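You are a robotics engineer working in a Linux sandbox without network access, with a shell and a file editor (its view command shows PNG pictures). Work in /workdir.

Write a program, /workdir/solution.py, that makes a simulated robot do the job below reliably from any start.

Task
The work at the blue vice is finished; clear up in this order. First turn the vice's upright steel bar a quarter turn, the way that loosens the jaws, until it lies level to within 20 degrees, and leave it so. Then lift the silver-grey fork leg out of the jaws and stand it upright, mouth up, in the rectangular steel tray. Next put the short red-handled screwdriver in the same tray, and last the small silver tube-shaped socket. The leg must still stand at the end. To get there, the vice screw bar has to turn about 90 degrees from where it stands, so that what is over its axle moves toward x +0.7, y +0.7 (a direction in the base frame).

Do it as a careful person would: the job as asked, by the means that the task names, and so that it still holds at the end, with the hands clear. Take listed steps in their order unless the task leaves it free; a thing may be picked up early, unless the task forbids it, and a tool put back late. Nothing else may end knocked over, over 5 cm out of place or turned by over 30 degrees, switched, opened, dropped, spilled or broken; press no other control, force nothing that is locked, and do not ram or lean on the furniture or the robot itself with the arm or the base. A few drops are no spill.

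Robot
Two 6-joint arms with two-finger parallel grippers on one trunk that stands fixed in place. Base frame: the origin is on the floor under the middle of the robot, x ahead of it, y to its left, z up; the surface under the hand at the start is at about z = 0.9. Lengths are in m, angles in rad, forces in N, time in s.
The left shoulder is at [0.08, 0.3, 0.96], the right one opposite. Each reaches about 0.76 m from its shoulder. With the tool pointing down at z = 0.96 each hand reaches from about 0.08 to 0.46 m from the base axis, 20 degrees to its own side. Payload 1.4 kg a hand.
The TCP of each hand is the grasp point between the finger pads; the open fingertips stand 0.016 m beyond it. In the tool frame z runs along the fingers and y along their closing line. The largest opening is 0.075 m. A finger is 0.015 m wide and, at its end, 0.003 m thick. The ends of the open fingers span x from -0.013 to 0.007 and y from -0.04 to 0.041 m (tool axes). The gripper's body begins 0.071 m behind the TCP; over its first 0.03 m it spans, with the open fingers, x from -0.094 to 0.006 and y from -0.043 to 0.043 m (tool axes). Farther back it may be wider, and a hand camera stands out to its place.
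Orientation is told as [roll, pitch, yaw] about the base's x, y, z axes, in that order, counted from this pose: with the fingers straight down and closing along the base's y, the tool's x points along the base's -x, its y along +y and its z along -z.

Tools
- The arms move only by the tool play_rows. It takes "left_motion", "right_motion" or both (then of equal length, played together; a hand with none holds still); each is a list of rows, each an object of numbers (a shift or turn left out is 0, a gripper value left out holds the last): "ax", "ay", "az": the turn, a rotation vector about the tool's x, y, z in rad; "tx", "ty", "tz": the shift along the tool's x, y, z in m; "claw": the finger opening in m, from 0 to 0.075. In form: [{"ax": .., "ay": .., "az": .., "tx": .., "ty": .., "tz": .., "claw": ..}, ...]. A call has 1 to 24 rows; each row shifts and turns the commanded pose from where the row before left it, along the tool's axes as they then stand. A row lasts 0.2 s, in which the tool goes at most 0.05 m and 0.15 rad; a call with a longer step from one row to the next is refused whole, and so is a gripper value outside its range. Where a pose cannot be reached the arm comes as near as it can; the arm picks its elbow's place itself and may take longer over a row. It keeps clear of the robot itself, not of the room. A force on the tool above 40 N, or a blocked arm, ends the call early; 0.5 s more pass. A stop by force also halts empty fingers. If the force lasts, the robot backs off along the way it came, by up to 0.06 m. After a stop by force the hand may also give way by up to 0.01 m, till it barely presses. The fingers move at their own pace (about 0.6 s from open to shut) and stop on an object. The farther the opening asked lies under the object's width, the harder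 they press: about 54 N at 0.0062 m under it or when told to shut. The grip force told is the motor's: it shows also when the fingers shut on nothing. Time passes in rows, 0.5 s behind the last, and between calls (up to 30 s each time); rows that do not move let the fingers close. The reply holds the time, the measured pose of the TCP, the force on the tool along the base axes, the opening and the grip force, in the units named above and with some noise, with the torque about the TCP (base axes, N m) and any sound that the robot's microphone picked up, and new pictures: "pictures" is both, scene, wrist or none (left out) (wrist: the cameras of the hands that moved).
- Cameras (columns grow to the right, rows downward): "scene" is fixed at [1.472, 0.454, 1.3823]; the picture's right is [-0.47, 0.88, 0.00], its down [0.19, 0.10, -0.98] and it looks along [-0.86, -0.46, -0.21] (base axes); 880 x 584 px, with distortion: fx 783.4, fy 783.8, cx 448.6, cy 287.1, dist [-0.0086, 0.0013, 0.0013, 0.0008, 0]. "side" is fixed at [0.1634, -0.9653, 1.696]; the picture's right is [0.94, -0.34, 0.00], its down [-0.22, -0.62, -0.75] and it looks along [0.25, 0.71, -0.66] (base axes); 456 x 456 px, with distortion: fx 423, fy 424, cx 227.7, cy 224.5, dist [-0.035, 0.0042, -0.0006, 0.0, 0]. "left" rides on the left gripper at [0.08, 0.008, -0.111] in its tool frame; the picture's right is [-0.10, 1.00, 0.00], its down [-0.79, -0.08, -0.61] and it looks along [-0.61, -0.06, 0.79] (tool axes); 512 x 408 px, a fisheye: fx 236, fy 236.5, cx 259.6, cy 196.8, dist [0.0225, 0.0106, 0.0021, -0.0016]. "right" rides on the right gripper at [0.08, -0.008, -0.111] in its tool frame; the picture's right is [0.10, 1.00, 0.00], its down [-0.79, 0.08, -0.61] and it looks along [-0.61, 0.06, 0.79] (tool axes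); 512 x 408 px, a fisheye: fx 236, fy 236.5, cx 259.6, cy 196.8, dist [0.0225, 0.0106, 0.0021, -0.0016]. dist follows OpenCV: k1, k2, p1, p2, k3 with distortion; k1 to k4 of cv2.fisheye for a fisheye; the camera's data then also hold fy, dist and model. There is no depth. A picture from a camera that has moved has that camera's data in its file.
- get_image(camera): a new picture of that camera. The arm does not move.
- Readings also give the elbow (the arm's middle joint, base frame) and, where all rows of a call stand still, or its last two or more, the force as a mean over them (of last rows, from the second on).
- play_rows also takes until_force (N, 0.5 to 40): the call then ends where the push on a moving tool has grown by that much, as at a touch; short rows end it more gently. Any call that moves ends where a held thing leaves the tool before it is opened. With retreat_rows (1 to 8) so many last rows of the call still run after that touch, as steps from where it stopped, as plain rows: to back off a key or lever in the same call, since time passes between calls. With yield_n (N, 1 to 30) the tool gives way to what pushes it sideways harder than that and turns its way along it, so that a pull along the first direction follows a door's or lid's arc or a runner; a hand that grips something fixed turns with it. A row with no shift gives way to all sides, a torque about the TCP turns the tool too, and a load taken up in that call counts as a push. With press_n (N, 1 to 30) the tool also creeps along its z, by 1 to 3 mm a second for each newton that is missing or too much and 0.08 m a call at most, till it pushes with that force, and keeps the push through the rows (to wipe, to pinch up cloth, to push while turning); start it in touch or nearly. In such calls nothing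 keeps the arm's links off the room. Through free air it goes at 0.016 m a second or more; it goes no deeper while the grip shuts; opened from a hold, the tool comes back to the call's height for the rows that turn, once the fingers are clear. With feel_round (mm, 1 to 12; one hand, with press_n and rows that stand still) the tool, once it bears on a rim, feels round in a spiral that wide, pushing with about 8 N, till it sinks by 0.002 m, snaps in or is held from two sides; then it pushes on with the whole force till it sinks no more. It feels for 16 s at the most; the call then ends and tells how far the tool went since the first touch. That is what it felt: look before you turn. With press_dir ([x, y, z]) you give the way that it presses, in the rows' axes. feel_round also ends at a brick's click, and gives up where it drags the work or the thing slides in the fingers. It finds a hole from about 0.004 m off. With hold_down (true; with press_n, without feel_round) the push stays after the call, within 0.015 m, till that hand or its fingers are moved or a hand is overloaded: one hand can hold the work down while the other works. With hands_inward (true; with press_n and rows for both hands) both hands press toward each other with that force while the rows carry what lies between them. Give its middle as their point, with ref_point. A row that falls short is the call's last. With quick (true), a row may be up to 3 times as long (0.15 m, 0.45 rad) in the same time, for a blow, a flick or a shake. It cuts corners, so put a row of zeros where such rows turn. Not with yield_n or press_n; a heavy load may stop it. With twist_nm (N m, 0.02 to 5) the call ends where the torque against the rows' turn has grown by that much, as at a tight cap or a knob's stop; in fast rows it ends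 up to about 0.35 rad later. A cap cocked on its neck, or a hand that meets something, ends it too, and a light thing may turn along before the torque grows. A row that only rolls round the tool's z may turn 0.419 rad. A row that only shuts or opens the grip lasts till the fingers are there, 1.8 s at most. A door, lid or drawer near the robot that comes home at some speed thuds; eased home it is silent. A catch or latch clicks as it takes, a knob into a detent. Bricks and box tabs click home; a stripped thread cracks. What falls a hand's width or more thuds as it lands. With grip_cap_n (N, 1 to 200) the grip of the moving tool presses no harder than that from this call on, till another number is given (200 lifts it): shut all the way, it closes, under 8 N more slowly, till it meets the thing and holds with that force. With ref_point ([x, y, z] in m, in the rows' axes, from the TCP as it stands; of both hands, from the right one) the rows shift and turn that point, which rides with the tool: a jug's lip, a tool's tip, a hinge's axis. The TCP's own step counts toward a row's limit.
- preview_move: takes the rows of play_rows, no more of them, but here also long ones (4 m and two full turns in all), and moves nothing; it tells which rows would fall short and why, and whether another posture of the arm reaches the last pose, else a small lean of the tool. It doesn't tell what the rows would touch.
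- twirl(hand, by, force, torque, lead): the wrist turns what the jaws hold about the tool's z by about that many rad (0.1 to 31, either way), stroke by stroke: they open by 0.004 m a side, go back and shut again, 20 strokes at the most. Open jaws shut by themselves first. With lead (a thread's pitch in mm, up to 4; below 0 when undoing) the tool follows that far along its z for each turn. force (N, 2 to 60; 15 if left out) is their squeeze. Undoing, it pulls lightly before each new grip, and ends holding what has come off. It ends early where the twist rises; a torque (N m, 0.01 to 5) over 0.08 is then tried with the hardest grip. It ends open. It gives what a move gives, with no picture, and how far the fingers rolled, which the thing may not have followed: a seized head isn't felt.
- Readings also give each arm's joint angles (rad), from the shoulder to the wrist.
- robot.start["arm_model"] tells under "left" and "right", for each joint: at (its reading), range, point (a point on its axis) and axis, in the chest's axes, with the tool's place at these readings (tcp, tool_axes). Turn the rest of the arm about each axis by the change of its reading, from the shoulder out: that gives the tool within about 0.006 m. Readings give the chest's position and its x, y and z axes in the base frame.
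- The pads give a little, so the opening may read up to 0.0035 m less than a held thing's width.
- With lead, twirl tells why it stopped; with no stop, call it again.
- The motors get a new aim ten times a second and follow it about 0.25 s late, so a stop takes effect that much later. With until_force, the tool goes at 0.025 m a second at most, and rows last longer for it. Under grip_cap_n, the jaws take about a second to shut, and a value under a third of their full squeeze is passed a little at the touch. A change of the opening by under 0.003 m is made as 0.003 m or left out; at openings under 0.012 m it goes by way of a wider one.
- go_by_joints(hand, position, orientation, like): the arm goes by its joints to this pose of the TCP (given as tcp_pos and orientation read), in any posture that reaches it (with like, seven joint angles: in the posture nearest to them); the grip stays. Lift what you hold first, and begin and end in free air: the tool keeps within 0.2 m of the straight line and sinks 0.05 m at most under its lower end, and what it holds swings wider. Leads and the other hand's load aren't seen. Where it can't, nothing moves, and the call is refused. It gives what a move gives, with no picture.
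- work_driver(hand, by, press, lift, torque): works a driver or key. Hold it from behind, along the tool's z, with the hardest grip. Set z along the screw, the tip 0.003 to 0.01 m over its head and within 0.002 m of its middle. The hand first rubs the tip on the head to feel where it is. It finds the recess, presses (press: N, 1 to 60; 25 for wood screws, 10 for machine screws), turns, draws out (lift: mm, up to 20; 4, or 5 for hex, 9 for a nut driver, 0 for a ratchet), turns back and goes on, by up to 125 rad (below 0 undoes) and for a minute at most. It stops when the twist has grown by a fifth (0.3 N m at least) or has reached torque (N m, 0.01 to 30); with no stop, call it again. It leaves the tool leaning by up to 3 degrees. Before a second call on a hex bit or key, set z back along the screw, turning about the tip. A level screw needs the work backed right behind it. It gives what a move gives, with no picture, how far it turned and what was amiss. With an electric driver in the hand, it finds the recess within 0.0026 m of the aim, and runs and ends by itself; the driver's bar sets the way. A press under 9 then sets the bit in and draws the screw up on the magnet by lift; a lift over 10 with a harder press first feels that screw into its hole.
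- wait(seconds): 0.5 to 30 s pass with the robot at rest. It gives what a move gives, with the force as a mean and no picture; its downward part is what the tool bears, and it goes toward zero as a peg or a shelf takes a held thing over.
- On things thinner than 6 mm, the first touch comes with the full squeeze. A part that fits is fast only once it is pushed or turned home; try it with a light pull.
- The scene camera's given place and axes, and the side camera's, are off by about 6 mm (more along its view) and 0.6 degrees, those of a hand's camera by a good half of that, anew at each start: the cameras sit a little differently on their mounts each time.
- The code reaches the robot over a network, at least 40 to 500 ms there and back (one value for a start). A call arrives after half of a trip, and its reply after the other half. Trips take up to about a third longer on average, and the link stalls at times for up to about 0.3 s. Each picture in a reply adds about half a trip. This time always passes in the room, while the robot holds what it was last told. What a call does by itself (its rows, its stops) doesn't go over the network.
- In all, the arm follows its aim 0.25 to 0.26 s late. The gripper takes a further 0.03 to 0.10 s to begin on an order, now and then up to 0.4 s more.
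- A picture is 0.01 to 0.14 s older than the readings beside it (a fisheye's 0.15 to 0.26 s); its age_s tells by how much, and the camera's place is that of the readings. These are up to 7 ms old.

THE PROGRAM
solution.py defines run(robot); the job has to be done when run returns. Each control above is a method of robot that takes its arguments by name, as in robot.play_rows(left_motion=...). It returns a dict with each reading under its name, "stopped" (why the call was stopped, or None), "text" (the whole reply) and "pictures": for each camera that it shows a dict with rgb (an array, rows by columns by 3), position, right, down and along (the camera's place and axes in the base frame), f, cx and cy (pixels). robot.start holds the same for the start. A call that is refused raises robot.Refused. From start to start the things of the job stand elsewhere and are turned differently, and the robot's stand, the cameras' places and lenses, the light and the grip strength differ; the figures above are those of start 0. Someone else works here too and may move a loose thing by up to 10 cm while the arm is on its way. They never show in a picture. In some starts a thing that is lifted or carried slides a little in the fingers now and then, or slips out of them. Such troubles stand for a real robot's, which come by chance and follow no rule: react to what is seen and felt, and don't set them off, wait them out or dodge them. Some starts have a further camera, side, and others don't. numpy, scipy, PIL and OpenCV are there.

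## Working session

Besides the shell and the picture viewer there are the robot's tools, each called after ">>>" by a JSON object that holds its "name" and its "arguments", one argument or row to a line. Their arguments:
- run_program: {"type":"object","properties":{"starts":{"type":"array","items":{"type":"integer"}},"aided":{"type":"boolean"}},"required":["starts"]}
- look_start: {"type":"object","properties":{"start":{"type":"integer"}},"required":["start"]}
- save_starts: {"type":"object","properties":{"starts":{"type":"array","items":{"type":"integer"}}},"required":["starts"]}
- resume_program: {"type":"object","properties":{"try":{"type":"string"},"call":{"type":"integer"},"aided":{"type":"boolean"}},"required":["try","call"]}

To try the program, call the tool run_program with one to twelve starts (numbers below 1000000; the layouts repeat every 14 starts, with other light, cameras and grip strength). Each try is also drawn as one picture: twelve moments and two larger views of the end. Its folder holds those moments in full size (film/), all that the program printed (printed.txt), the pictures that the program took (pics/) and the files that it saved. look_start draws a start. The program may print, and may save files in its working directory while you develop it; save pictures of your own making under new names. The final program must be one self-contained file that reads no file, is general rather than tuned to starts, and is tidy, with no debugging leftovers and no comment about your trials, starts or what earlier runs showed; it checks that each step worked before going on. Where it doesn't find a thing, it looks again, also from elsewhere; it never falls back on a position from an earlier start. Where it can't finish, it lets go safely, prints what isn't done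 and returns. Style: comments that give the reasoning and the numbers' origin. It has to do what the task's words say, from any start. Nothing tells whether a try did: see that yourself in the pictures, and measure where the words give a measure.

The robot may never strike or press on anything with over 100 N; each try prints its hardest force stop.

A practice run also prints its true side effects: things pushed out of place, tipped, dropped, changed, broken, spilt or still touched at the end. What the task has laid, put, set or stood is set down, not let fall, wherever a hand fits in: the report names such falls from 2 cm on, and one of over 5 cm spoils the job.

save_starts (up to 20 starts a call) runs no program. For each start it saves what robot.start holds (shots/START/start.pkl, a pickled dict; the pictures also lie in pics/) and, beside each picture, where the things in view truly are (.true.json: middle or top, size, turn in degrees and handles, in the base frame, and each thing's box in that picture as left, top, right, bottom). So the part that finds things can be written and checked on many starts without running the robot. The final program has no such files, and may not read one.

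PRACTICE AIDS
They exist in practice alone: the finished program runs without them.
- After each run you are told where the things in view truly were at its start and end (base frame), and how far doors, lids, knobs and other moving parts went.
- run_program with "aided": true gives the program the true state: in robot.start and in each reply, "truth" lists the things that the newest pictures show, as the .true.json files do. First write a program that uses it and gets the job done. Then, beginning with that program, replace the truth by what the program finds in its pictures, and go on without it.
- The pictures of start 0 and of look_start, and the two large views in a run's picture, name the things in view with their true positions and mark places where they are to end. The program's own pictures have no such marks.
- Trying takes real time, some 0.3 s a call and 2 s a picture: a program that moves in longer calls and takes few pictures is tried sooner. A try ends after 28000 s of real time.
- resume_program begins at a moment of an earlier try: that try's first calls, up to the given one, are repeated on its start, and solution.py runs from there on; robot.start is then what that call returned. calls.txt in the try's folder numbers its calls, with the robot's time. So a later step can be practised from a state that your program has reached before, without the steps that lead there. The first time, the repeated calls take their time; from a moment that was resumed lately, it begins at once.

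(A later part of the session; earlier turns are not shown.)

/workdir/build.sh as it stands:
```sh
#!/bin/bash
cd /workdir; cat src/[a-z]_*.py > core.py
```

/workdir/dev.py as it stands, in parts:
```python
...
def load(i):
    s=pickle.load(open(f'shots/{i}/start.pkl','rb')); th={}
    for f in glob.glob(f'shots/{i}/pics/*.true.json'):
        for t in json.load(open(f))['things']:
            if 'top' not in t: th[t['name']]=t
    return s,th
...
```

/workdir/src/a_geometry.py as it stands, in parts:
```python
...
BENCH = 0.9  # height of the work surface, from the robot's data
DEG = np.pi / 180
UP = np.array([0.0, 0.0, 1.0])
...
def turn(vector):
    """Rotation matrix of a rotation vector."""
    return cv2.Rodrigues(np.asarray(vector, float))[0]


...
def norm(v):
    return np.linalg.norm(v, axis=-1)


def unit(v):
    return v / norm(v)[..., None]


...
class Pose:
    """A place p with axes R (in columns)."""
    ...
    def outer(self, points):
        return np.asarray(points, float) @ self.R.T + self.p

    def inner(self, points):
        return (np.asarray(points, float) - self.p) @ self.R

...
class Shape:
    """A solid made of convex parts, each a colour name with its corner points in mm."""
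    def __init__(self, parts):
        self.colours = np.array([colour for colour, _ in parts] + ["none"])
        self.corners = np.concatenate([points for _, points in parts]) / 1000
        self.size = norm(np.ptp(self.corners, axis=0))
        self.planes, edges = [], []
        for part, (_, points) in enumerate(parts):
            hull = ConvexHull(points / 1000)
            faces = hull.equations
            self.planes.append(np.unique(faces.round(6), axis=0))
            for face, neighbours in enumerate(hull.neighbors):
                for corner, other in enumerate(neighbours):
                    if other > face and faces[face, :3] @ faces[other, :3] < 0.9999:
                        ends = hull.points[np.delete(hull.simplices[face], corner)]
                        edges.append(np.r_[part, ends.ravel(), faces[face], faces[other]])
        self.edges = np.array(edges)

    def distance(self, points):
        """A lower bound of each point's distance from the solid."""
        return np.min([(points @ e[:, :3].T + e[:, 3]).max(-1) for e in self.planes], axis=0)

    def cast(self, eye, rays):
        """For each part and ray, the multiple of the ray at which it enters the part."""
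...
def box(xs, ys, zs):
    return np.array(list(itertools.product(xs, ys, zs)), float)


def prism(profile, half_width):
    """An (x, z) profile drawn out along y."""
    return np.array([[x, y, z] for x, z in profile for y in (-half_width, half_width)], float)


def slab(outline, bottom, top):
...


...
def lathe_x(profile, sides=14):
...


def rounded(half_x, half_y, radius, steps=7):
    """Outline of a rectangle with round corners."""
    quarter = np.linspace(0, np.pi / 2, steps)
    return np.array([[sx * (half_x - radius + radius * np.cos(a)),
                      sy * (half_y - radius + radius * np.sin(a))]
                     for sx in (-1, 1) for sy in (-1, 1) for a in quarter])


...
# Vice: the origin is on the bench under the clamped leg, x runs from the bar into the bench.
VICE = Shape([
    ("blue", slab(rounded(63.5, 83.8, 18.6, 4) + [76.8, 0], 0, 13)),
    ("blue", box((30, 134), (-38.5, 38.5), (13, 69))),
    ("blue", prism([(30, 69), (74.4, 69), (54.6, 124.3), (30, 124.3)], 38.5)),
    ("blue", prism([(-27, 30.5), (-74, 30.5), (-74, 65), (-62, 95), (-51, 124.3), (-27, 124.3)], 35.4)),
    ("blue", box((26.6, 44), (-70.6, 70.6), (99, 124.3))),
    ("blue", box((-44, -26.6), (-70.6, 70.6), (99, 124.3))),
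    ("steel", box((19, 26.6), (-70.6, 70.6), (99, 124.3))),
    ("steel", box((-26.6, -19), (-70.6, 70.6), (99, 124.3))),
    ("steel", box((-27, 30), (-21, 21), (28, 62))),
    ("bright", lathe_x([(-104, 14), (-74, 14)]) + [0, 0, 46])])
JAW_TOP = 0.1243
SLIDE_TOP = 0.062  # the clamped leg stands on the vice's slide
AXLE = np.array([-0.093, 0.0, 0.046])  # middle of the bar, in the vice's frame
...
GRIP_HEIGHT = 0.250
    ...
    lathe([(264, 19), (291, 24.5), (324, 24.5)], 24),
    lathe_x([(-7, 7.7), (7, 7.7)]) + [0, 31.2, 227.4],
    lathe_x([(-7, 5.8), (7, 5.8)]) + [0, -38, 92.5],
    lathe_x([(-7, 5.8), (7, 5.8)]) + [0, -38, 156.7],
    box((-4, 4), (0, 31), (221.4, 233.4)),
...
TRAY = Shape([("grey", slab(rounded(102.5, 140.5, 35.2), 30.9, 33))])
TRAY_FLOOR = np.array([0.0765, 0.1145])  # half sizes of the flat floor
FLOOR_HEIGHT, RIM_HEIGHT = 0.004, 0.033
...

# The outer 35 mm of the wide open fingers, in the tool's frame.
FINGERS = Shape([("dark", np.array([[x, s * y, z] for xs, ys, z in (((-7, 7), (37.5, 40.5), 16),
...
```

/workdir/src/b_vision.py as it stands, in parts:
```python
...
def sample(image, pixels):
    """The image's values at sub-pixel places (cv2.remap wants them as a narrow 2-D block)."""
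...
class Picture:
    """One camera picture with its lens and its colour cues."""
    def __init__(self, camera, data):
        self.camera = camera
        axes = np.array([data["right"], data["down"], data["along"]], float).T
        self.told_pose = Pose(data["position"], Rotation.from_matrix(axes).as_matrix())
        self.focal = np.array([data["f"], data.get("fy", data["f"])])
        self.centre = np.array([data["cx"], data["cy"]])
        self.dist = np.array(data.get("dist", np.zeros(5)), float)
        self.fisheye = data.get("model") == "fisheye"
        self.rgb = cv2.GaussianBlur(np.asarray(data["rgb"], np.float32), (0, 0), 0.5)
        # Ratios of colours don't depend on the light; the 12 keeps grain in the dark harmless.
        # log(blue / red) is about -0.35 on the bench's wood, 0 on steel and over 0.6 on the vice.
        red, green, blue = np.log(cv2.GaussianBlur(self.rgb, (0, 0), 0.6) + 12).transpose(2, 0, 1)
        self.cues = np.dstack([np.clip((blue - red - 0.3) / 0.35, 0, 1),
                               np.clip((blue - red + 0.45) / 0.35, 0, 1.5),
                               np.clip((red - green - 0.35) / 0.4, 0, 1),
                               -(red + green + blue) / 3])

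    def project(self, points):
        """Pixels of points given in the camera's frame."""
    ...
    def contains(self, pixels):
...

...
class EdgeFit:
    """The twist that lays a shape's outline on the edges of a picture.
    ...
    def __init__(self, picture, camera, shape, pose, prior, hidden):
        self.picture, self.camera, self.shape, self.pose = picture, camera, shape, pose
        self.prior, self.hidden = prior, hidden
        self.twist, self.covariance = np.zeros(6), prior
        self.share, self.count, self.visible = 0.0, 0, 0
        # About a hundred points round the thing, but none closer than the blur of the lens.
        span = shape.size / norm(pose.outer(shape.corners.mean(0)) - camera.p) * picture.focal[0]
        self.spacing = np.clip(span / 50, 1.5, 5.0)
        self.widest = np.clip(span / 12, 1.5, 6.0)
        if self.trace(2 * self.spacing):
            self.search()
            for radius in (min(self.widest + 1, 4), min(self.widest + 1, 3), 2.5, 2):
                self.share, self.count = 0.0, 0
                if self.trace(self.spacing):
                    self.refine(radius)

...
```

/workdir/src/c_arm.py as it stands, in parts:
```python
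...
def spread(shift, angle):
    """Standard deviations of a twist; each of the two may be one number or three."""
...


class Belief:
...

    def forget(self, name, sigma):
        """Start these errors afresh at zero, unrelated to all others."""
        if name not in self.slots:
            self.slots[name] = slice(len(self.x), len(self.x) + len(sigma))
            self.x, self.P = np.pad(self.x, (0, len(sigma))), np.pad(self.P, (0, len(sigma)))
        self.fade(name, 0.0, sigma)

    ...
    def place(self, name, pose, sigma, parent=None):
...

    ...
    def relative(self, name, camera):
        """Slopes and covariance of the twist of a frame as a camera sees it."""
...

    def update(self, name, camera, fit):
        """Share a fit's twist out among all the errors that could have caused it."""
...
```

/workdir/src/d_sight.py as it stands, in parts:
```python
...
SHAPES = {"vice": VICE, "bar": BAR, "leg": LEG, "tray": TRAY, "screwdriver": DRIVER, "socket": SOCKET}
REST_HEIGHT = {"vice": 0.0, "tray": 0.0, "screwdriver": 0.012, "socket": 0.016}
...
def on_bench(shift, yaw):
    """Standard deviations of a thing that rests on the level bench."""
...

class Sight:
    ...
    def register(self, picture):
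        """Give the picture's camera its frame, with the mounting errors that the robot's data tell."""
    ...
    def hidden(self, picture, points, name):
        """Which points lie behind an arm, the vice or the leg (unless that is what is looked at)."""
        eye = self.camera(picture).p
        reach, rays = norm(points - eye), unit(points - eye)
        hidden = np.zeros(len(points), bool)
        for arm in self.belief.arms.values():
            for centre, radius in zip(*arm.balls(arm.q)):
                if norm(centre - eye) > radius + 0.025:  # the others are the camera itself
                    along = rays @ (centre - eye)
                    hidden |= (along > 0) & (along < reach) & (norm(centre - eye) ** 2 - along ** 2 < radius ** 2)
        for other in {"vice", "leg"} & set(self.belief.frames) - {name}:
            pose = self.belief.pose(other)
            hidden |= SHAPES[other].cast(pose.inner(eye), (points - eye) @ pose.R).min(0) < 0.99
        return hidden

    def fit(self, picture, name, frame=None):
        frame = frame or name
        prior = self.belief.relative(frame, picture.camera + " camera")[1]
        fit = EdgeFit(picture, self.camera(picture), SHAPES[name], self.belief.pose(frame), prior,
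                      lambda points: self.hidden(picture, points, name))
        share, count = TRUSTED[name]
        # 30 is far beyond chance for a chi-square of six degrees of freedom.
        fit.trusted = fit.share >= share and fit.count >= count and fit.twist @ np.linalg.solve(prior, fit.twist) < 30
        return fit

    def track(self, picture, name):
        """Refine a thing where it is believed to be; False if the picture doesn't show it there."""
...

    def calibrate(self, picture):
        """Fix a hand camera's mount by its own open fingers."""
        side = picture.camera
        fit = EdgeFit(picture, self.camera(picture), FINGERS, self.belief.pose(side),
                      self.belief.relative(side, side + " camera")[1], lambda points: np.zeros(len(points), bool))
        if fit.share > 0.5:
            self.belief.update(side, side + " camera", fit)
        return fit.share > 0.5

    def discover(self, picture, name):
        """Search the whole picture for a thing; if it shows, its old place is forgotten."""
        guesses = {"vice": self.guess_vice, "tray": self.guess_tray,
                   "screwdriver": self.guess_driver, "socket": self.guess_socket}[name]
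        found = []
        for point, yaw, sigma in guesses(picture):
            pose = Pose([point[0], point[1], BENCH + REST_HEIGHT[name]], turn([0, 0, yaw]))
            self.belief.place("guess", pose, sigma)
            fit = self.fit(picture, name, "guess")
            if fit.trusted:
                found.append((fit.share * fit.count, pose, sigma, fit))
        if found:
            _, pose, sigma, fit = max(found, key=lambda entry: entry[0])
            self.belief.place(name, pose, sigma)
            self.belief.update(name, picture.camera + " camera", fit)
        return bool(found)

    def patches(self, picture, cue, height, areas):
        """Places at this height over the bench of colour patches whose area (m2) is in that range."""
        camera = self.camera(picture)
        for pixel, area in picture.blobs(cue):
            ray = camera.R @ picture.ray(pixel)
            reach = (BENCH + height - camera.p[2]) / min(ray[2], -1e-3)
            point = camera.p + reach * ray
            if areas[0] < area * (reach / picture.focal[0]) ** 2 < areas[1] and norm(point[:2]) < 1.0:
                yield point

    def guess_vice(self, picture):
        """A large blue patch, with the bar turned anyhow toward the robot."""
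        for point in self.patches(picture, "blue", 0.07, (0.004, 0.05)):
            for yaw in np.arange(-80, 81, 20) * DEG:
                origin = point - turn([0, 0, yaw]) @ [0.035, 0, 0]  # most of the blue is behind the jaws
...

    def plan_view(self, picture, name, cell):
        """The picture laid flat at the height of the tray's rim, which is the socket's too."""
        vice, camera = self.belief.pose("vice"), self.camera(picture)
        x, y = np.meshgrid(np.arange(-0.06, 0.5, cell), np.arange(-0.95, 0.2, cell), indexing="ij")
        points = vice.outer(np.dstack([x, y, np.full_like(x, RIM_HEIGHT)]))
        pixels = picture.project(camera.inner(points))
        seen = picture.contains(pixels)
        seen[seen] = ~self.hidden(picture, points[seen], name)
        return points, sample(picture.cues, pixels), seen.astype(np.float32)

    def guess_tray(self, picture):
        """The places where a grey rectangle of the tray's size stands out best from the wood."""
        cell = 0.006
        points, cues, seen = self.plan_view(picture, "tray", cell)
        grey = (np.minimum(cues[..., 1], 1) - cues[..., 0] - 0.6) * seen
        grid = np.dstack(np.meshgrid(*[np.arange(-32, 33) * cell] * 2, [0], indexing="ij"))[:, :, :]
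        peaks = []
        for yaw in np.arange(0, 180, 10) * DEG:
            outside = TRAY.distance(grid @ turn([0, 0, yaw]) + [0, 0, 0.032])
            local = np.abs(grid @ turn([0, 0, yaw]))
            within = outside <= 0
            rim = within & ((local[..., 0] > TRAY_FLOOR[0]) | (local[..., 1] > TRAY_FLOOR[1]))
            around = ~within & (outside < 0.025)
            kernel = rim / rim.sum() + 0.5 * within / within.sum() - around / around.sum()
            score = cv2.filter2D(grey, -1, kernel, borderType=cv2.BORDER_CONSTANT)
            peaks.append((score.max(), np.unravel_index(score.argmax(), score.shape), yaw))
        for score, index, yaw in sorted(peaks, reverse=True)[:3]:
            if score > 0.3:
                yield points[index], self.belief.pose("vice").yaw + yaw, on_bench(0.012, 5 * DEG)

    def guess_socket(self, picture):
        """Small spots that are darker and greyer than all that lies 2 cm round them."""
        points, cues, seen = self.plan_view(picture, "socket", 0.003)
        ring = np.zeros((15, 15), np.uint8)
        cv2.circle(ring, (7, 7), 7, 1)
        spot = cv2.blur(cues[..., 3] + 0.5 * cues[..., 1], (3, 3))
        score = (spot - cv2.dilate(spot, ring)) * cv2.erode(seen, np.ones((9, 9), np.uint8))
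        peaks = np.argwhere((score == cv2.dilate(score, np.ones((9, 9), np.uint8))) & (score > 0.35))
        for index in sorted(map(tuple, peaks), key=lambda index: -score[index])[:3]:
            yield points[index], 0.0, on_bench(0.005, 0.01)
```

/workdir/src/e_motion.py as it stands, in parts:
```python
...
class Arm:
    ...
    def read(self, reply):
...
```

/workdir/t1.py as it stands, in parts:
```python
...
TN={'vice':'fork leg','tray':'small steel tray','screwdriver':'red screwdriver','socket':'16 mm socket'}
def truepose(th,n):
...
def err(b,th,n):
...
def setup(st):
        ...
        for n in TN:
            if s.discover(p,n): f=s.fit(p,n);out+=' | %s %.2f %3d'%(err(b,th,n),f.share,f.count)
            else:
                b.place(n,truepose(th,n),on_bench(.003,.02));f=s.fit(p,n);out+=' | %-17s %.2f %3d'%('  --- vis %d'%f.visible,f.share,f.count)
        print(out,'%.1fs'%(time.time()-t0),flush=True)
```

View /workdir/tmp/a.png

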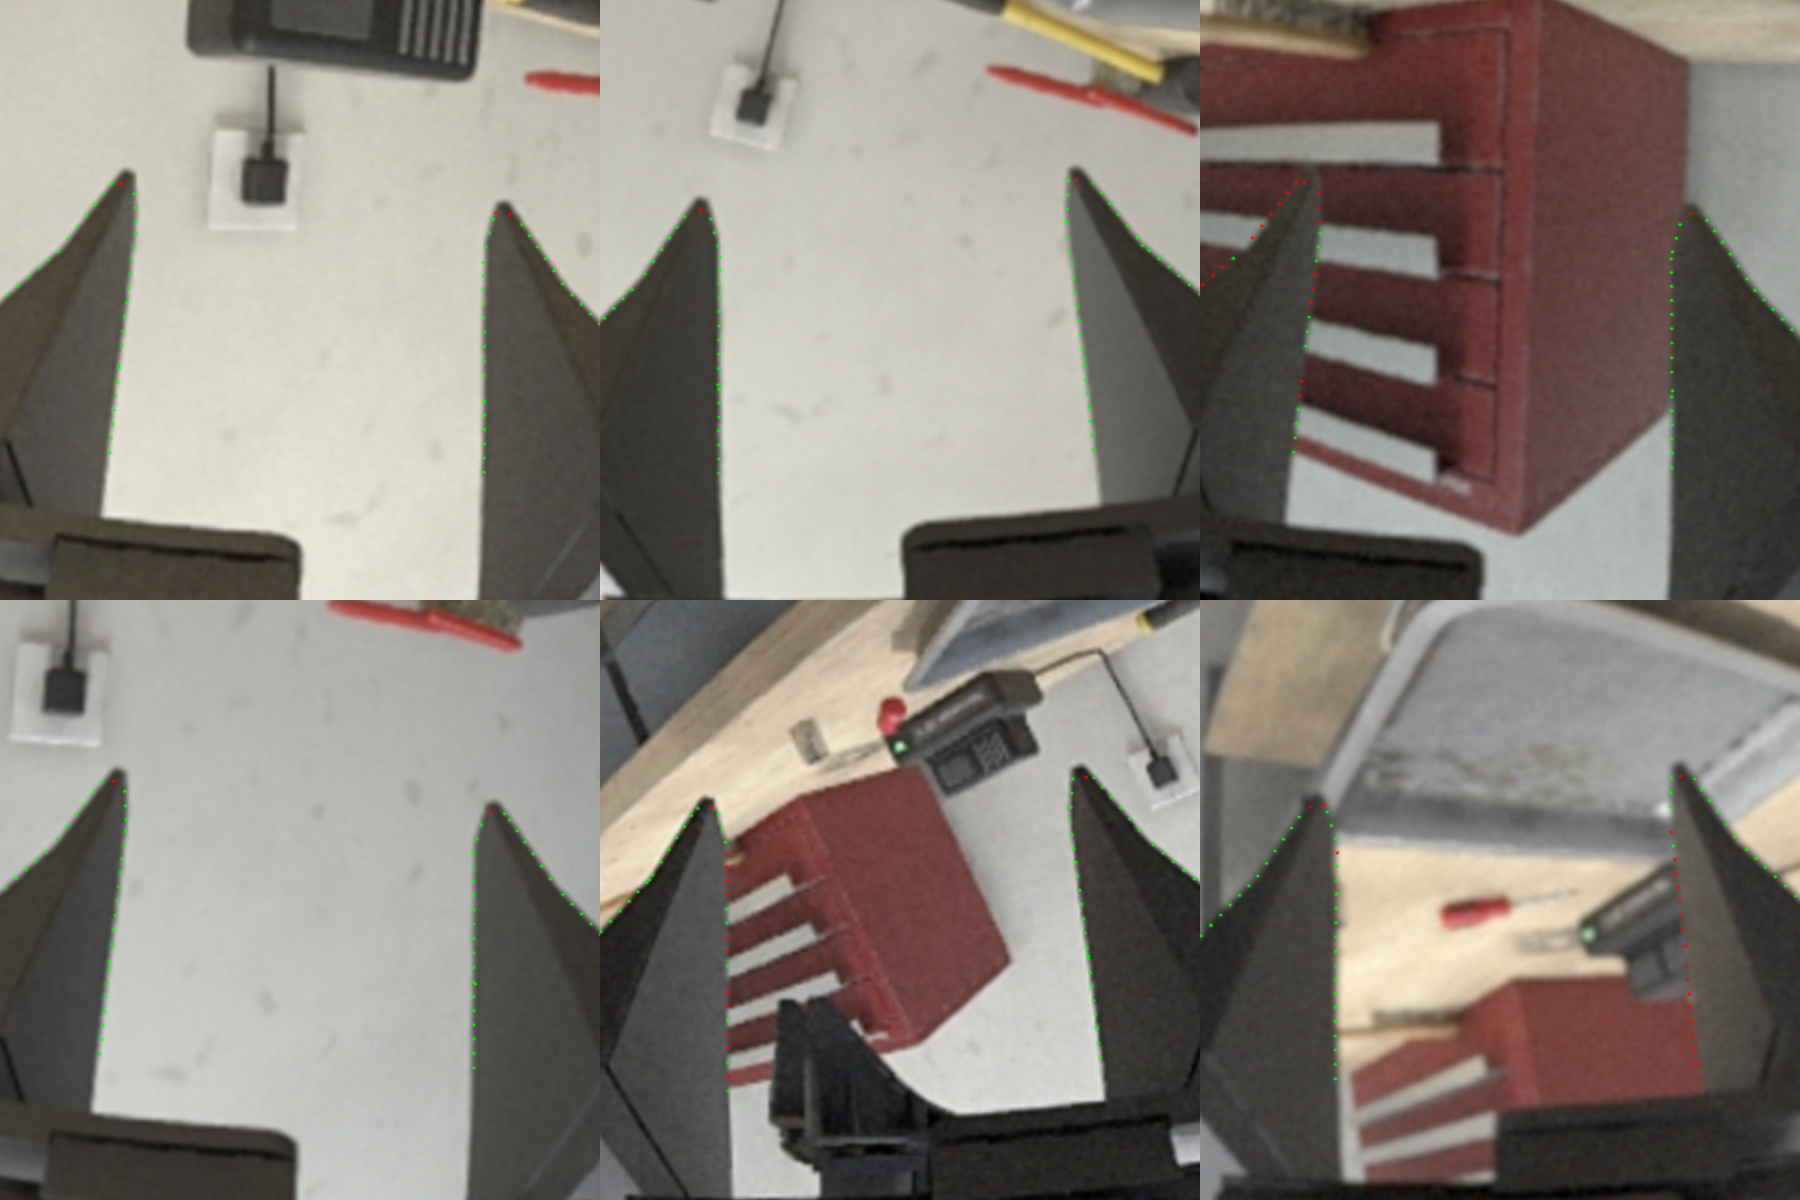

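```bash
cd /workdir && python - <<'E'
import re
s=open('src/a_geometry.py').read()
a=s.index('VICE = Shape([');b=s.index('JAW_TOP =')
s=s[:a]+'''VICE = Shape([
    ("blue", slab(rounded(63.5, 83.8, 18.5, 4) + [76.8, 0], 0, 13)),
    ("blue", padded(box((36.5, 128.4), (-34, 34), (13, 63.7)), 7)),
    ("blue", padded(prism([(36.5, 63.7), (72, 63.7), (49.6, 118), (36.5, 118)], 34), 7)),
    ("blue", padded(prism([(-30, 33), (-70.7, 33), (-70.7, 64.6), (-48.5, 121), (-30, 121)], 33), 4)),
    ("blue", box((26.7, 44), (-70.6, 70.6), (98, 123.7))),
    ("blue", box((-44, -26.7), (-70.6, 70.6), (98, 123.7))),
    ("steel", box((19, 26.7), (-71, 71), (101, 123.8))),
    ("steel", box((-26.7, -19), (-71, 71), (101, 123.8))),
    ("steel", box((-30, 36), (-21.6, 21.6), (28, 62))),
    ("steel", lathe_x([(-104, 14.5), (-71, 14.5)]) + [0, 0, 46])])
'''+s[b:]
s=s.replace('JAW_TOP = 0.1243','JAW_TOP = 0.124')
s=s.replace('''def rounded(''','''def padded(points, radius):
    """Corner points grown by a radius, which bevels the edges."""
    ways = np.array([way for way in itertools.product((-1, 0, 1), repeat=3) if np.abs(way).sum() in (1, 2)])
    return (points[:, None] + radius * unit(ways)).reshape(-1, 3)


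def rounded(''')
a=s.index('# The outer 35 mm')
s=s[:a]+'''# The wide open fingers in the tool's frame, as cross-sections at the tip and 24 and 51 mm from it.
FINGER_SECTIONS = [box((-5.5, 7), (37.5, 40.6), [16]), box((-18, 7), (37.5, 45.5), [-8]),
                   box((-39, 7), (37.5, 56.3), [-35])]
FINGERS = Shape([("dark", np.concatenate(FINGER_SECTIONS[i:i + 2]) * [1, s, 1]) for i in (0, 1) for s in (-1, 1)])
'''
s=s.replace("lathe_x([(-7, 7.7), (7, 7.7)]) + [0, 31.2, 227.4]","lathe_x([(-7, 7.8), (7, 7.8)]) + [0, 30, 227.3]").replace("lathe_x([(-7, 5.8), (7, 5.8)]) + [0, -38, 156.7]","lathe_x([(-7, 5.8), (7, 5.8)]) + [0, -38, 156]")
open('src/a_geometry.py','w').write(s)
s=open('src/b_vision.py').read()
s=s.replace("np.clip((blue - red + 0.45) / 0.35, 0, 1.5)","np.clip((blue - red) / 0.35, -2, 0.6)")
open('src/b_vision.py','w').write(s)
s=open('src/d_sight.py').read()
a=s.index('        for other in {"vice", "leg"}');b=s.index('    def fit(')
s=s[:a]+'''        for other in {"vice", "leg", "tray"} & set(self.belief.frames) - {name}:
            shape, pose = SHAPES[other], self.belief.pose(other)
            aside = norm(np.cross(rays, pose.outer(shape.middle) - eye))
            near = np.flatnonzero((aside < shape.size / 2) & ~hidden)
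            if other == "tray":  # it is open at the top
                near = near[shape.distance(pose.inner(points[near]) * [1, 1, 0] + RIM_HEIGHT * UP) > 0.001]
            hidden[near] = shape.cast(pose.inner(eye), (points[near] - eye) @ pose.R).min(0) < 0.99
        return hidden

'''+s[b:]
s=s.replace('"""Which points lie behind an arm, the vice or the leg (unless that is what is looked at)."""','"""Which points lie behind an arm or a large thing, other than the one that is looked at."""')
s=s.replace('''    def fit(self, picture, name, frame=None):
        frame = frame or name
        prior = self.belief.relative(frame, picture.camera + " camera")[1]
        fit = EdgeFit(picture, self.camera(picture), SHAPES[name], self.belief.pose(frame), prior,''','''    def fit(self, picture, name):
        prior = self.belief.relative(name, picture.camera + " camera")[1]
        fit = EdgeFit(picture, self.camera(picture), SHAPES[name], self.belief.pose(name), prior,''')
a=s.index('    def calibrate(');b=s.index('    def patches(')
s=s[:a]+'''    def calibrate(self, picture):
        """Fix a hand camera's mount by its own open fingers, if they stand out from what is behind."""
        side, hand = picture.camera, self.belief.pose(picture.camera)
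        fit = EdgeFit(picture, self.camera(picture), FINGERS, hand, self.belief.relative(side, side + " camera")[1],
                      lambda points: hand.inner(points)[:, 2] < -0.03)  # the model's cut is no edge
        if fit.share > 0.7:
            self.belief.update(side, side + " camera", fit)
        return fit.share > 0.7

    def discover(self, pictures, name):
        """Search whole pictures for a thing; if one shows it, its old place is forgotten."""
        guesses = {"vice": self.guess_vice, "tray": self.guess_tray,
                   "screwdriver": self.guess_driver, "socket": self.guess_socket}[name]
        before, found = self.belief.snapshot(), []
        for picture in pictures:
            for point, yaw, sigma in list(guesses(picture)):
                pose = Pose([point[0], point[1], BENCH + REST_HEIGHT[name]], turn([0, 0, yaw]))
                self.belief.place(name, pose, sigma)
                if name == "vice":
                    self.furnish_vice()
                fit = self.fit(picture, name)
                if fit.trusted:
                    self.belief.update(name, picture.camera + " camera", fit)
                    found.append((fit.share ** 2 * fit.count, self.belief.snapshot(), picture))
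                self.belief.restore(before)
        if found:
            _, after, best = max(found, key=lambda entry: entry[0])
            self.belief.restore(after)
            for picture in pictures:
                if picture is not best:
                    self.track(picture, name)
        return bool(found)

    def furnish_vice(self):
        """The bar stands upright on its axle and the leg is clamped about the jaws' middle."""
        self.belief.place("bar", Pose(AXLE), spread((0.001, 0.0003, 0.0003), (5 * DEG, 0.001, 0.001)), "vice")
        self.belief.place("leg", Pose((SLIDE_TOP + GRIP_HEIGHT) * UP),
                          spread((0.0005, 0.002, 0.001), (0.3 * DEG, 0.1 * DEG, 0.1 * DEG)), "vice")

'''+s[b:]
a=s.index('    def plan_view(')
s=s[:a]+'''    def plan_view(self, picture, name, cell):
        """The picture laid flat at the height of the tray's rim, which is the socket's too.

        Gives the places, how much greyer and darker than the wood they look, and which are seen.
        """
        vice, camera = self.belief.pose("vice"), self.camera(picture)
        x, y = np.meshgrid(np.arange(-0.06, 0.5, cell), np.arange(-0.95, 0.2, cell), indexing="ij")
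        points = vice.outer(np.dstack([x, y, np.full_like(x, RIM_HEIGHT)]))
        pixels = picture.project(camera.inner(points))
        seen = picture.contains(pixels)
        seen[seen] = ~self.hidden(picture, points[seen], name)
        cues = sample(picture.cues, pixels)
        wood = np.percentile(cues[seen, 1], 20) if seen.any() else 0  # the least grey in sight
        return points, cues[..., 1] - np.float32(wood), cues[..., 3], seen.astype(np.float32)

    def guess_tray(self, picture):
        """The places where a grey rectangle of the tray's size stands out best from the wood."""
        cell = 0.006
        points, grey, _, seen = self.plan_view(picture, "tray", cell)
        grey = (np.clip(grey / 0.7, 0, 1) - 0.6) * seen
        grid = np.stack(np.meshgrid(*[np.arange(-32, 33) * cell] * 2, [0.032], indexing="ij"), -1)[:, :, 0]
        peaks = []
        for yaw in np.arange(0, 180, 10) * DEG:
            local = grid @ turn([0, 0, yaw])
            within = TRAY.distance(local) <= 0
            rim = within & (np.abs(local[..., :2]) > TRAY_FLOOR).any(-1)
            around = ~within & (TRAY.distance(local) < 0.025)
            kernel = rim / rim.sum() + 0.5 * within / within.sum() - around / around.sum()
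            score = cv2.filter2D(grey, -1, kernel, borderType=cv2.BORDER_CONSTANT)
            peaks.append((score.max(), np.unravel_index(score.argmax(), score.shape), yaw))
        for score, index, yaw in sorted(peaks, reverse=True)[:3]:
            if score > 0.3:
                yield points[index], self.belief.pose("vice").yaw + yaw, on_bench(0.012, 5 * DEG)

    def guess_socket(self, picture):
        """Small spots that are greyer or darker than nearly all that lies 2 cm round them."""
        points, grey, dark, seen = self.plan_view(picture, "socket", 0.003)
        spot = cv2.blur(grey + 0.7 * dark, (4, 4))
        ring = [np.roll(spot, np.round([7 * np.cos(a), 7 * np.sin(a)]).astype(int), (0, 1))
                for a in np.arange(12) * 30 * DEG]
        score = (spot - np.sort(ring, axis=0)[-4]) * cv2.erode(seen, np.ones((7, 7), np.uint8))
        score[norm(points[..., :2]) > 0.9] = 0  # out of any arm's reach
        peaks = np.argwhere((score == cv2.dilate(score, np.ones((9, 9), np.uint8))) & (score > 0.3))
        for index in sorted(map(tuple, peaks), key=lambda index: -score[index])[:5]:
            yield points[index], 0.0, on_bench(0.004, 0.01)
'''
open('src/d_sight.py','w').write(s)
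s=open('src/a_geometry.py').read()
s=s.replace('''        self.corners = np.concatenate([points for _, points in parts]) / 1000
        self.size = norm(np.ptp(self.corners, axis=0))
''','''        corners = np.concatenate([points for _, points in parts]) / 1000
        self.middle, self.size = (corners.min(0) + corners.max(0)) / 2, norm(np.ptp(corners, axis=0))
''')
open('src/a_geometry.py','w').write(s)
s=open('src/b_vision.py').read()
s=s.replace("shape.corners.mean(0)","shape.middle");open('src/b_vision.py','w').write(s)
s=open('src/c_arm.py').read()
s=s.replace('''    def forget(self, name, sigma):''','''    def snapshot(self):
        return self.x.copy(), self.P.copy(), dict(self.slots), dict(self.frames)

    def restore(self, snapshot):
        self.x, self.P, self.slots, self.frames = (part.copy() for part in snapshot)

    def forget(self, name, sigma):''');open('src/c_arm.py','w').write(s)
s=open('t1.py').read().replace('s.discover(p,n)','s.discover([p],n)').replace("b.place(n,truepose(th,n),on_bench(.003,.02));","b.place(n,truepose(th,n),on_bench(.003,.02));n=='vice' and s.furnish_vice();")
open('t1.py','w').write(s)
E
./build.sh; export OMP_NUM_THREADS=1 OPENBLAS_NUM_THREADS=1; python t1.py > tmp/t1.txt &
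cat > t6.py <<'E'
from t1 import *
for i in (1,3,0,9,12,6):
    st,L=pickle.load(open(f'runs/003_start{i}/log.pkl','rb'));th=dev.load(i)[1]
    b,arms,s=setup(st);P=[s.register(Picture(c,st['pictures'][c])) for c in s.fixed]
    print(i,[s.discover(P,n) for n in TN],[s.track(p,n) for p in P for n in('leg','bar')],[err(b,th,n) for n in TN])
    for l in L:
        arms[l['cam']].read(l['read']);p=s.register(Picture(l['cam'],l['pic']));s.calibrate(p);out=l['cam'][0]
        for n in SHAPES:
            f=s.fit(p,n);
            if f.trusted: b.update(n,p.camera+' camera',f)
            out+=' | %s%.2f %3d %4.1f'%('*' if not f.trusted and f.visible>20 else ' ',f.share,f.count,norm(f.twist[:3])*1000) if f.visible>=8 else ' |'+' '*15
        if i in(1,0) or '*' in out: print(out)
    print('   ',[err(b,th,n) for n in TN],b['bar'][3]/DEG)
E
python t6.py; wait; cat tmp/t1.txt | cut -c1-150 | grep -n -- '---'; python - <<'E'
import re
for l in open('/workdir/tmp/t1.txt'):
    c=l.split('|')[1:]
    v=[list(map(float,x.split()[:3])) for x in c if '---' not in x]
    if any(abs(a[0])>45 or abs(a[1])>45 or abs(a[2])>10 for a in v): print('BAD',l)
E
```

```text
1 [True, True, True, True] [np.True_, np.True_, np.True_, np.True_] ['  7.6   2.7  -0.5', '  6.4  -0.9  -0.0', '  5.4   0.5   0.3', '  4.1   1.0   0.0']
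r |                |                |                |  0.91  40 11.4 |  0.75  62 13.3 |               
r |  0.64  83 12.6 |  0.72  34  0.3 |  0.75  61  1.3 |  0.78  71  4.7 |  0.94  44  1.8 |               
r | *0.69  38  6.0 |                |  0.86  68  4.2 |  0.93  50  3.0 |  0.93  50  0.6 |  0.62  29  1.6
r |  0.81 124  4.2 |  0.85  68  0.4 |  0.87  82  1.3 |  0.85  78  1.1 |  0.98  40  0.2 |  0.67  31  0.3
r |  0.79 102  1.8 |  0.92  67  1.0 |  0.83  45  0.7 |  0.79  79  1.7 |  0.16   3  2.1 |               
r |                |                |                |  0.92  59  3.4 |  0.70  72  1.3 |  0.76 133  1.8
r |  0.72 106  4.0 |  0.95  78  0.2 |  0.83  54  0.4 |  0.88  84  2.1 |                |               
r | *0.68  15  3.0 |                |                |  0.77  86  4.4 |  1.00  22  1.3 |  0.71  32  2.2
r |  0.84 124  8.8 |  0.90  61  0.2 | *0.54  20  0.3 |  0.85  90  0.3 |  0.96  69  0.9 |               
r |  0.77  53  3.0 |                | *0.73  16  0.2 |  0.81  71  1.0 |  0.93  65  1.6 |  0.69  53  1.0
r | *0.70  32  1.6 |                |  0.88  35  2.9 |  0.89  74  0.4 |  0.83  54  1.6 |  0.74  55  2.0
r |  0.71 104  6.2 |  0.81  71  0.6 |  0.78  31  0.7 |  0.74  67  1.7 |  0.76  31  0.7 |               
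r |                |  0.15   3  0.2 |                |                |                |  0.63  26  1.5
r |                |                |                |  0.83  52  3.5 |  0.82  42  1.3 |               
l |                |                |                |  0.98  65 27.8 |  0.94  59  1.8 |  0.71  30  0.2
l |  0.83 137 10.3 |  0.75  48  0.4 |  0.86  42  0.4 |  0.95  97  2.2 |  0.85  47  1.4 |               
l | *0.11   5  7.3 | *0.24   8  2.4 | *0.20   7 12.3 | *1.00  29  4.0 |  0.94  64  3.4 |  0.67  35  1.5
l |  0.77  82  6.3 |  0.86  68  0.6 |  0.81  68  1.3 |  0.81  48  1.1 |  0.86  31  0.4 | *0.54  15  0.3
l |  0.75 123  6.0 |  0.83  55  0.5 | *0.55  16  0.5 |  0.84  54  1.7 |  0.89  34  0.1 |  0.69  11  0.4
l |                |                |                |  0.95  83  1.7 |  0.97  62  1.4 |  0.60  24  0.5
l |  0.73  59  5.4 |                |  0.88  83  1.1 |  0.75  70  1.2 |  0.87  47  0.9 |               
l | *0.84  38  3.4 |                |                |  0.95  89  3.0 |  1.00  41  0.8 |  0.56  20  0.3
l |  0.62  87  4.1 |  0.84  49  0.1 | *0.62  29  0.9 |  0.83  54  0.5 |  0.73  27  1.1 | *0.43  12  0.5
l |  0.70  64  2.7 |                | *0.91  20  0.6 |  0.93  78  1.4 |  1.00  45  0.3 |               
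l |  0.84  64  3.1 |                |                |  0.72  72  2.5 |  0.88  49  1.6 |  0.71  35  1.7
l | *0.48  27  2.6 |                | *0.62  15  5.1 |  0.61  54  3.2 |  0.91  43  2.2 |  0.60  21  0.4
l |  0.77  85  7.6 |  0.90  26  0.2 |  0.67  68  2.3 |  0.91  69  2.6 |  0.93  38  2.1 |  0.65  20  0.7
l |  0.65  76  0.8 |  1.00  39  0.5 |  0.86  72  0.9 |  0.79  68  0.3 |  1.00  37  0.4 | *0.66  19  0.1
    ['  2.7   1.3  -0.2', '  3.0   0.4   0.2', '  3.6   0.3  -0.2', '  2.3   0.2   0.0'] 0.2450581975901749
3 [True, True, True, True] [np.True_, np.True_, np.True_, np.True_] [' -1.4  -1.6   0.2', ' -0.5  -1.7   0.5', '  1.7  -3.8   0.6', '  0.0  -0.0   0.0']
r |                |                |                | *0.06   3 14.8 | *0.12   9 16.8 | *0.12  12  6.4
r | *0.12  15 10.9 |                |  0.47  45  3.5 | *0.00   0  0.1 |                |               
l | *0.54  38 28.4 | *0.43  10  6.4 |  0.89  80 36.2 |  0.84  81  2.4 |  0.86  24  6.5 | *0.49  18  1.0
l | *0.00   0  0.0 |                |                |  0.98  41  3.3 |                |  0.80  70  0.9
l |  0.87 129  4.6 |  0.84  46  0.2 | *0.45  20  0.3 |  0.73  62  1.8 |                |  0.68  30  0.2
l |  0.61  75  3.7 |  0.90  77  0.3 |                |  0.86  50  1.2 |  0.62  10  2.5 | *0.48  12  1.4
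    [' -0.3   0.5  -0.1', ' -0.1  -0.7   0.5', '  1.1  -2.6  -0.1', ' -0.2  -0.7   0.0'] -0.23306001681142893
0 [True, True, True, True] [np.True_, np.True_, np.True_, np.True_] ['  3.0  -6.8  -0.1', '  3.7  -7.8  -0.2', '  2.2  -8.4   0.1', '  3.0  -7.0   0.0']
r |  0.74  67 11.6 |                | *0.74  23  1.1 |  0.93  90  3.6 |  0.88  66  1.8 |               
r |  0.81  57  4.6 |                |  0.75  12  0.6 |  0.89  82  0.9 |  0.87  72  2.9 |  0.73  63  0.9
r |  0.77  58  1.9 |  0.82  31  0.9 |  0.56  10  0.0 |  0.92  77  2.9 |  0.74  23  1.2 |               
r |  0.85 134  1.7 |  0.88  76  0.2 |  0.85  68  0.7 |  0.90  75  1.5 |  0.98  56  0.7 |  0.73  57  0.4
r | *0.72  23  3.9 |                | *0.86  18  3.1 |  0.81  44  3.9 |                |               
r |                |                |                | *1.00  34  2.5 | *0.53  55  1.8 |  0.93 126  2.1
r |                |                |                |                | *0.40  21  6.3 |               
r |  0.78 109  5.4 |  0.77  48  0.5 |  0.91  89  1.9 | *0.55  45  2.5 |  0.88  83  4.2 |  0.84  72  0.7
r | *0.80  24  0.9 |                |                |  0.73  51  3.1 |  0.82  74  0.4 |  0.72  85  1.3
r |                |                |                |  1.00  40  2.0 |  0.87  79  0.6 |  0.84  70  0.5
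r |                |                |                |  0.67  64  3.1 |  0.67  40  0.8 |               
r |  0.87 108  1.5 |                |  0.88  87  1.9 |  0.84  79  0.8 |  0.92  56  0.3 |  0.65  49  0.3
r |                |                |                |  0.68  48  1.5 |  0.89  66  1.6 |  0.63  45  0.7
r |                |                |                |  0.96  47  2.9 |  0.83  43  0.4 |  0.68  60  0.5
l |  0.80 111 15.6 |  0.84  51  0.3 |  0.81  58  0.9 |  0.90  72  0.5 |                |  0.70  38  1.0
l |  0.89 117  5.9 |  0.97  28  0.5 |  0.86  73  0.3 |  0.84  83  2.9 |  0.96  27  0.5 |  0.69  35  0.6
l |  0.76 106  5.0 |  0.96  43  0.3 |  0.91  89  1.2 |  0.94  75  1.1 |  0.91  21  0.7 |  0.71  25  0.4
l |  0.84 126  3.4 |  0.86  56  0.4 | *0.92  22  0.1 |  0.96  98  1.3 |  1.00  31  0.7 |  0.67  31  0.3
l |                |                |                |  0.85  58  1.8 |  0.96  23  2.2 |  0.69  29  1.1
l |  0.74  87  4.1 |  0.93  65  0.2 |  0.90  45  0.3 |  0.86  48  0.5 |                |               
l | *0.75  21  1.3 |                |                |  0.94  84  2.7 |  0.96  25  0.9 |  0.72  28  0.7
l |  0.84 109  3.6 |  0.90  64  0.5 |  0.62  32  0.7 | *0.77  20  0.4 |                |  0.69  24  1.5
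l |  0.77  44  1.2 |  0.87  27  0.4 |  0.79  52  0.9 |  0.96  52  0.3 |  1.00  20  0.7 |  0.63  22  0.4
l |  0.75 120  1.4 |  0.92  67  0.6 |  0.74  50  0.3 |  0.94  92  1.0 |  1.00  40  0.3 |  0.75  36  0.2
l |  0.64  44  2.3 |                | *0.68  19  1.1 |  0.85  79  0.5 |  0.85  22  1.2 |  0.68  28  0.4
l |  0.75  94  1.8 |  0.94  45  0.3 |  0.85  83  0.8 |  0.92  72  0.5 |  1.00  24  1.0 |  0.68  26  0.5
l |  0.77  55  1.3 |  0.95  71  0.2 | *0.79  22  0.5 |  0.90  56  0.5 |                |  0.75  33  1.3
l |  0.69  98  1.7 |  1.00  47  0.2 |  0.89  90  0.3 |  0.93  89  0.8 |  0.90  28  0.1 |  0.68  30  0.1
    ['  2.4  -5.2  -0.1', '  2.1  -5.4  -0.2', '  1.4  -6.7   0.4', '  1.8  -5.7   0.0'] -0.37173501821773475
9 [True, True, True, True] [np.True_, False, np.True_, np.True_] ['  5.5  -3.5   0.1', '  5.5  -3.9   0.1', '  5.9  -3.1   0.5', '  5.2  -3.0   0.0']
r | *0.93  26 14.2 |                |                |  0.97  84 13.3 |  0.90  57  1.6 |  0.80  70  1.7
r | *1.00  27  2.9 |                |                |  0.98 102  2.8 |  1.00  69  0.8 |  0.77  58  0.4
r |  0.84 119  4.5 |  0.89  72  0.2 | *0.62  20  1.0 |  0.93  51  1.6 |                |               
l | *0.70  37  2.6 |                | *0.65  24  2.1 |  0.79  78  2.4 |  0.88  58  0.4 |  0.62  33  0.4
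l |  0.76  97  2.6 |                | *0.62  21  2.3 |  0.93 100  1.2 |  0.93  76  1.7 |  0.54  36  0.3
l |                | *0.14   3  4.6 | *0.16   6 11.1 |  0.91  60  3.7 |  0.92  77  1.0 |  0.60  43  0.5
l |  0.70  78  5.1 |  0.91  29  0.8 |  0.75  92  2.4 |  0.66  47  1.7 |  0.75  41  0.9 | *0.42  16  0.8
l | *0.52  39  2.0 |                |                |  0.71  60  2.6 |  0.55  32  0.6 | *0.45  21  0.4
    ['  4.6  -3.5  -0.1', '  4.5  -3.3   0.2', '  5.3  -2.5   0.4', '  4.6  -2.4   0.0'] 0.46888038605466564
12 [True, True, True, True] [np.True_, np.True_, np.True_, np.True_] ['  7.0   5.0  -0.3', '  6.2   3.5  -0.3', '  5.0   5.0  -0.6', '  5.1   5.2   0.0']
r |  0.72 101  4.2 |  0.64  32  0.8 | *0.78  28  0.9 |  0.88  85  3.5 |  0.93  40  1.8 |               
r |  0.82  84  4.0 |                | *0.67  14  0.4 |  0.78  73  2.4 |                |               
r | *0.70  39  3.7 |                | *0.77  20  3.2 |  0.86  84  2.2 |  0.88  75  0.9 |  0.78  45  0.4
r |                | *0.13   8 10.1 |                | *0.73  24  1.7 |  0.71  67  2.0 |  0.88  88  1.5
r |  0.86 145  2.9 |  0.88  71  0.4 |  0.75  41  0.4 |  0.92  97  0.6 | *0.48  14  1.5 |               
l | *0.02   1  0.9 |                |                |  0.81  91  2.2 |  1.00  36  0.7 |  0.65  28  0.5
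l | *0.97  30  0.8 |                |                |  0.89  54  1.9 |  0.84  57  1.2 |  0.80  39  0.5
l |  0.82 109  3.1 |  0.68  17  0.2 | *0.78  25  0.3 |  0.88  85  1.4 |  0.96  67  1.5 |  0.74  35  0.4
l | *0.90  19  0.7 |                |                |  0.94  93  2.2 |  0.95  36  1.0 |               
l | *0.80  20  2.9 |                |  0.86  74  2.3 |                |                |  0.67  28  1.8
l | *0.95  38  0.7 |                |                |                |                |  0.63  27  2.3
l | *0.52  45  0.4 |                |  0.95  94  1.7 |  0.81  71  1.0 |  0.94  46  0.8 |  0.69  24  0.2
l |  0.84  46  3.3 |                | *0.79  23  1.3 |  0.78  61  1.9 |  0.93  50  1.5 |  0.68  26  0.4
    ['  5.9   3.4  -0.1', '  5.1   2.6  -0.2', '  4.5   4.6  -0.3', '  4.9   3.5   0.0'] -0.4029147532226055
6 [True, True, True, True] [np.True_, np.True_, np.True_, np.True_] ['  4.9   7.8   0.6', '  6.0   2.3  -0.3', '  3.8   4.9  -1.1', '  3.9   4.9   0.0']
r |                |                |                |  0.97  36 21.7 | *0.68  17  4.5 |               
r | *0.64  21  2.2 |                |                |  0.70  56  1.3 |  0.70  69  1.8 |  0.87 104  1.1
r |  0.68 102  6.6 |  0.85  68  0.5 | *0.73  27  0.8 |  0.84  79  2.6 |  0.86  62  1.3 |               
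r |  0.70  91  3.6 |  0.73  51  0.3 | *0.71  17  0.2 |  0.63  57  0.8 |  0.88  90  0.7 |  0.79  76  0.3
r |                |                |                | *1.00  24  5.4 |  0.85  80  3.9 |  0.69  61  1.2
l | *0.55  58  5.4 |  0.79  27  4.2 | *0.69  22  1.6 |  0.92  59  5.0 |  0.92  33  1.9 |               
l | *0.38  13  1.3 |                |                |  0.97  88  2.6 |  0.93  38  1.4 |  0.61  27  0.4
l | *0.79  26  1.6 |                |                |  0.86  85  3.4 |  0.96  48  2.9 |  0.62  41  1.2
l |  0.71  60  1.5 |                | *0.53  17  1.1 |  0.90  92  1.2 |  0.90  45  0.9 |  0.65  35  0.2
l | *0.07   2  4.8 | *0.16   9  4.9 |                |                |  0.81  60  2.3 |  0.64  47  1.0
    ['  2.3   3.9   0.1', '  2.9   3.0  -0.0', '  1.4   4.1  -0.8', '  2.3   3.3   0.0'] -0.6891047973663194
7: 3 scene |   --- vis 188     0.64 120 |  -5.2  -2.9   0.0 0.92 102 |  -5.5  -4.5   0.4 0.91  63 |  -5.5   2.0   0.0 0.61  42 2.2s
13: 6 scene |   --- vis 164     0.55  90 |   6.0  -6.9   0.2 0.76  78 |   6.0  -1.8  -0.4 0.71  66 |   8.4  -2.4   0.0 0.78  91 3.0s
19: 9 scene |   --- vis 64      0.66  42 |  -7.3 -10.2  -0.6 0.91  78 |  -9.1 -10.5  -0.2 0.95  95 |  -9.6  -3.5   0.0 0.90  65 2.3s
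21:10 scene |   --- vis 76      0.50  38 |  -7.7 -16.6   0.2 0.81  56 |  -6.6 -15.4   2.9 0.88  69 |  -7.7 -14.6   0.0 0.82  50 2.2s
22:10  side |   7.1  -4.2  -0.4 0.73 128 |   9.0  -2.1  -0.0 0.85 101 |   9.1  -2.8   1.9 0.95  60 |   --- vis 18      0.56  10 2.7s
24:11  side |   --- vis 139     0.60  84 |   1.8  -4.5  -0.0 0.85  99 |   2.2  -8.6   3.3 0.83  48 |   3.1  -9.5   0.0 0.68  25 1.9s
38:18  side |   --- vis 59      0.78  46 |   1.9   7.3   0.7 0.95  82 |   4.4   5.8   0.5 0.92  36 |   2.8   8.4   0.0 0.70  31 1.6s
BAD  0  side |   4.7 -16.5   0.0 0.77 140 |   6.2 -14.6   0.0 0.77  86 |   5.3 -14.5   0.0 0.96  76 | 570.5 377.9   0.0 0.69  27 1.8s

BAD  5  side |  -5.2  -1.4  -0.1 0.86 144 |  -2.9  -2.1  -0.4 0.87  67 |  -3.4  -1.8  -1.6 0.83  55 | -41.0 549.4   0.0 0.52  22 1.9s

BAD  7 scene | -11.6   7.0  -0.2 0.77 131 |  -5.2   0.8  -1.1 0.85  91 |  -7.8   2.1  -1.0 0.94  87 | 237.6 787.6   0.0 0.62  32 3.1s
```

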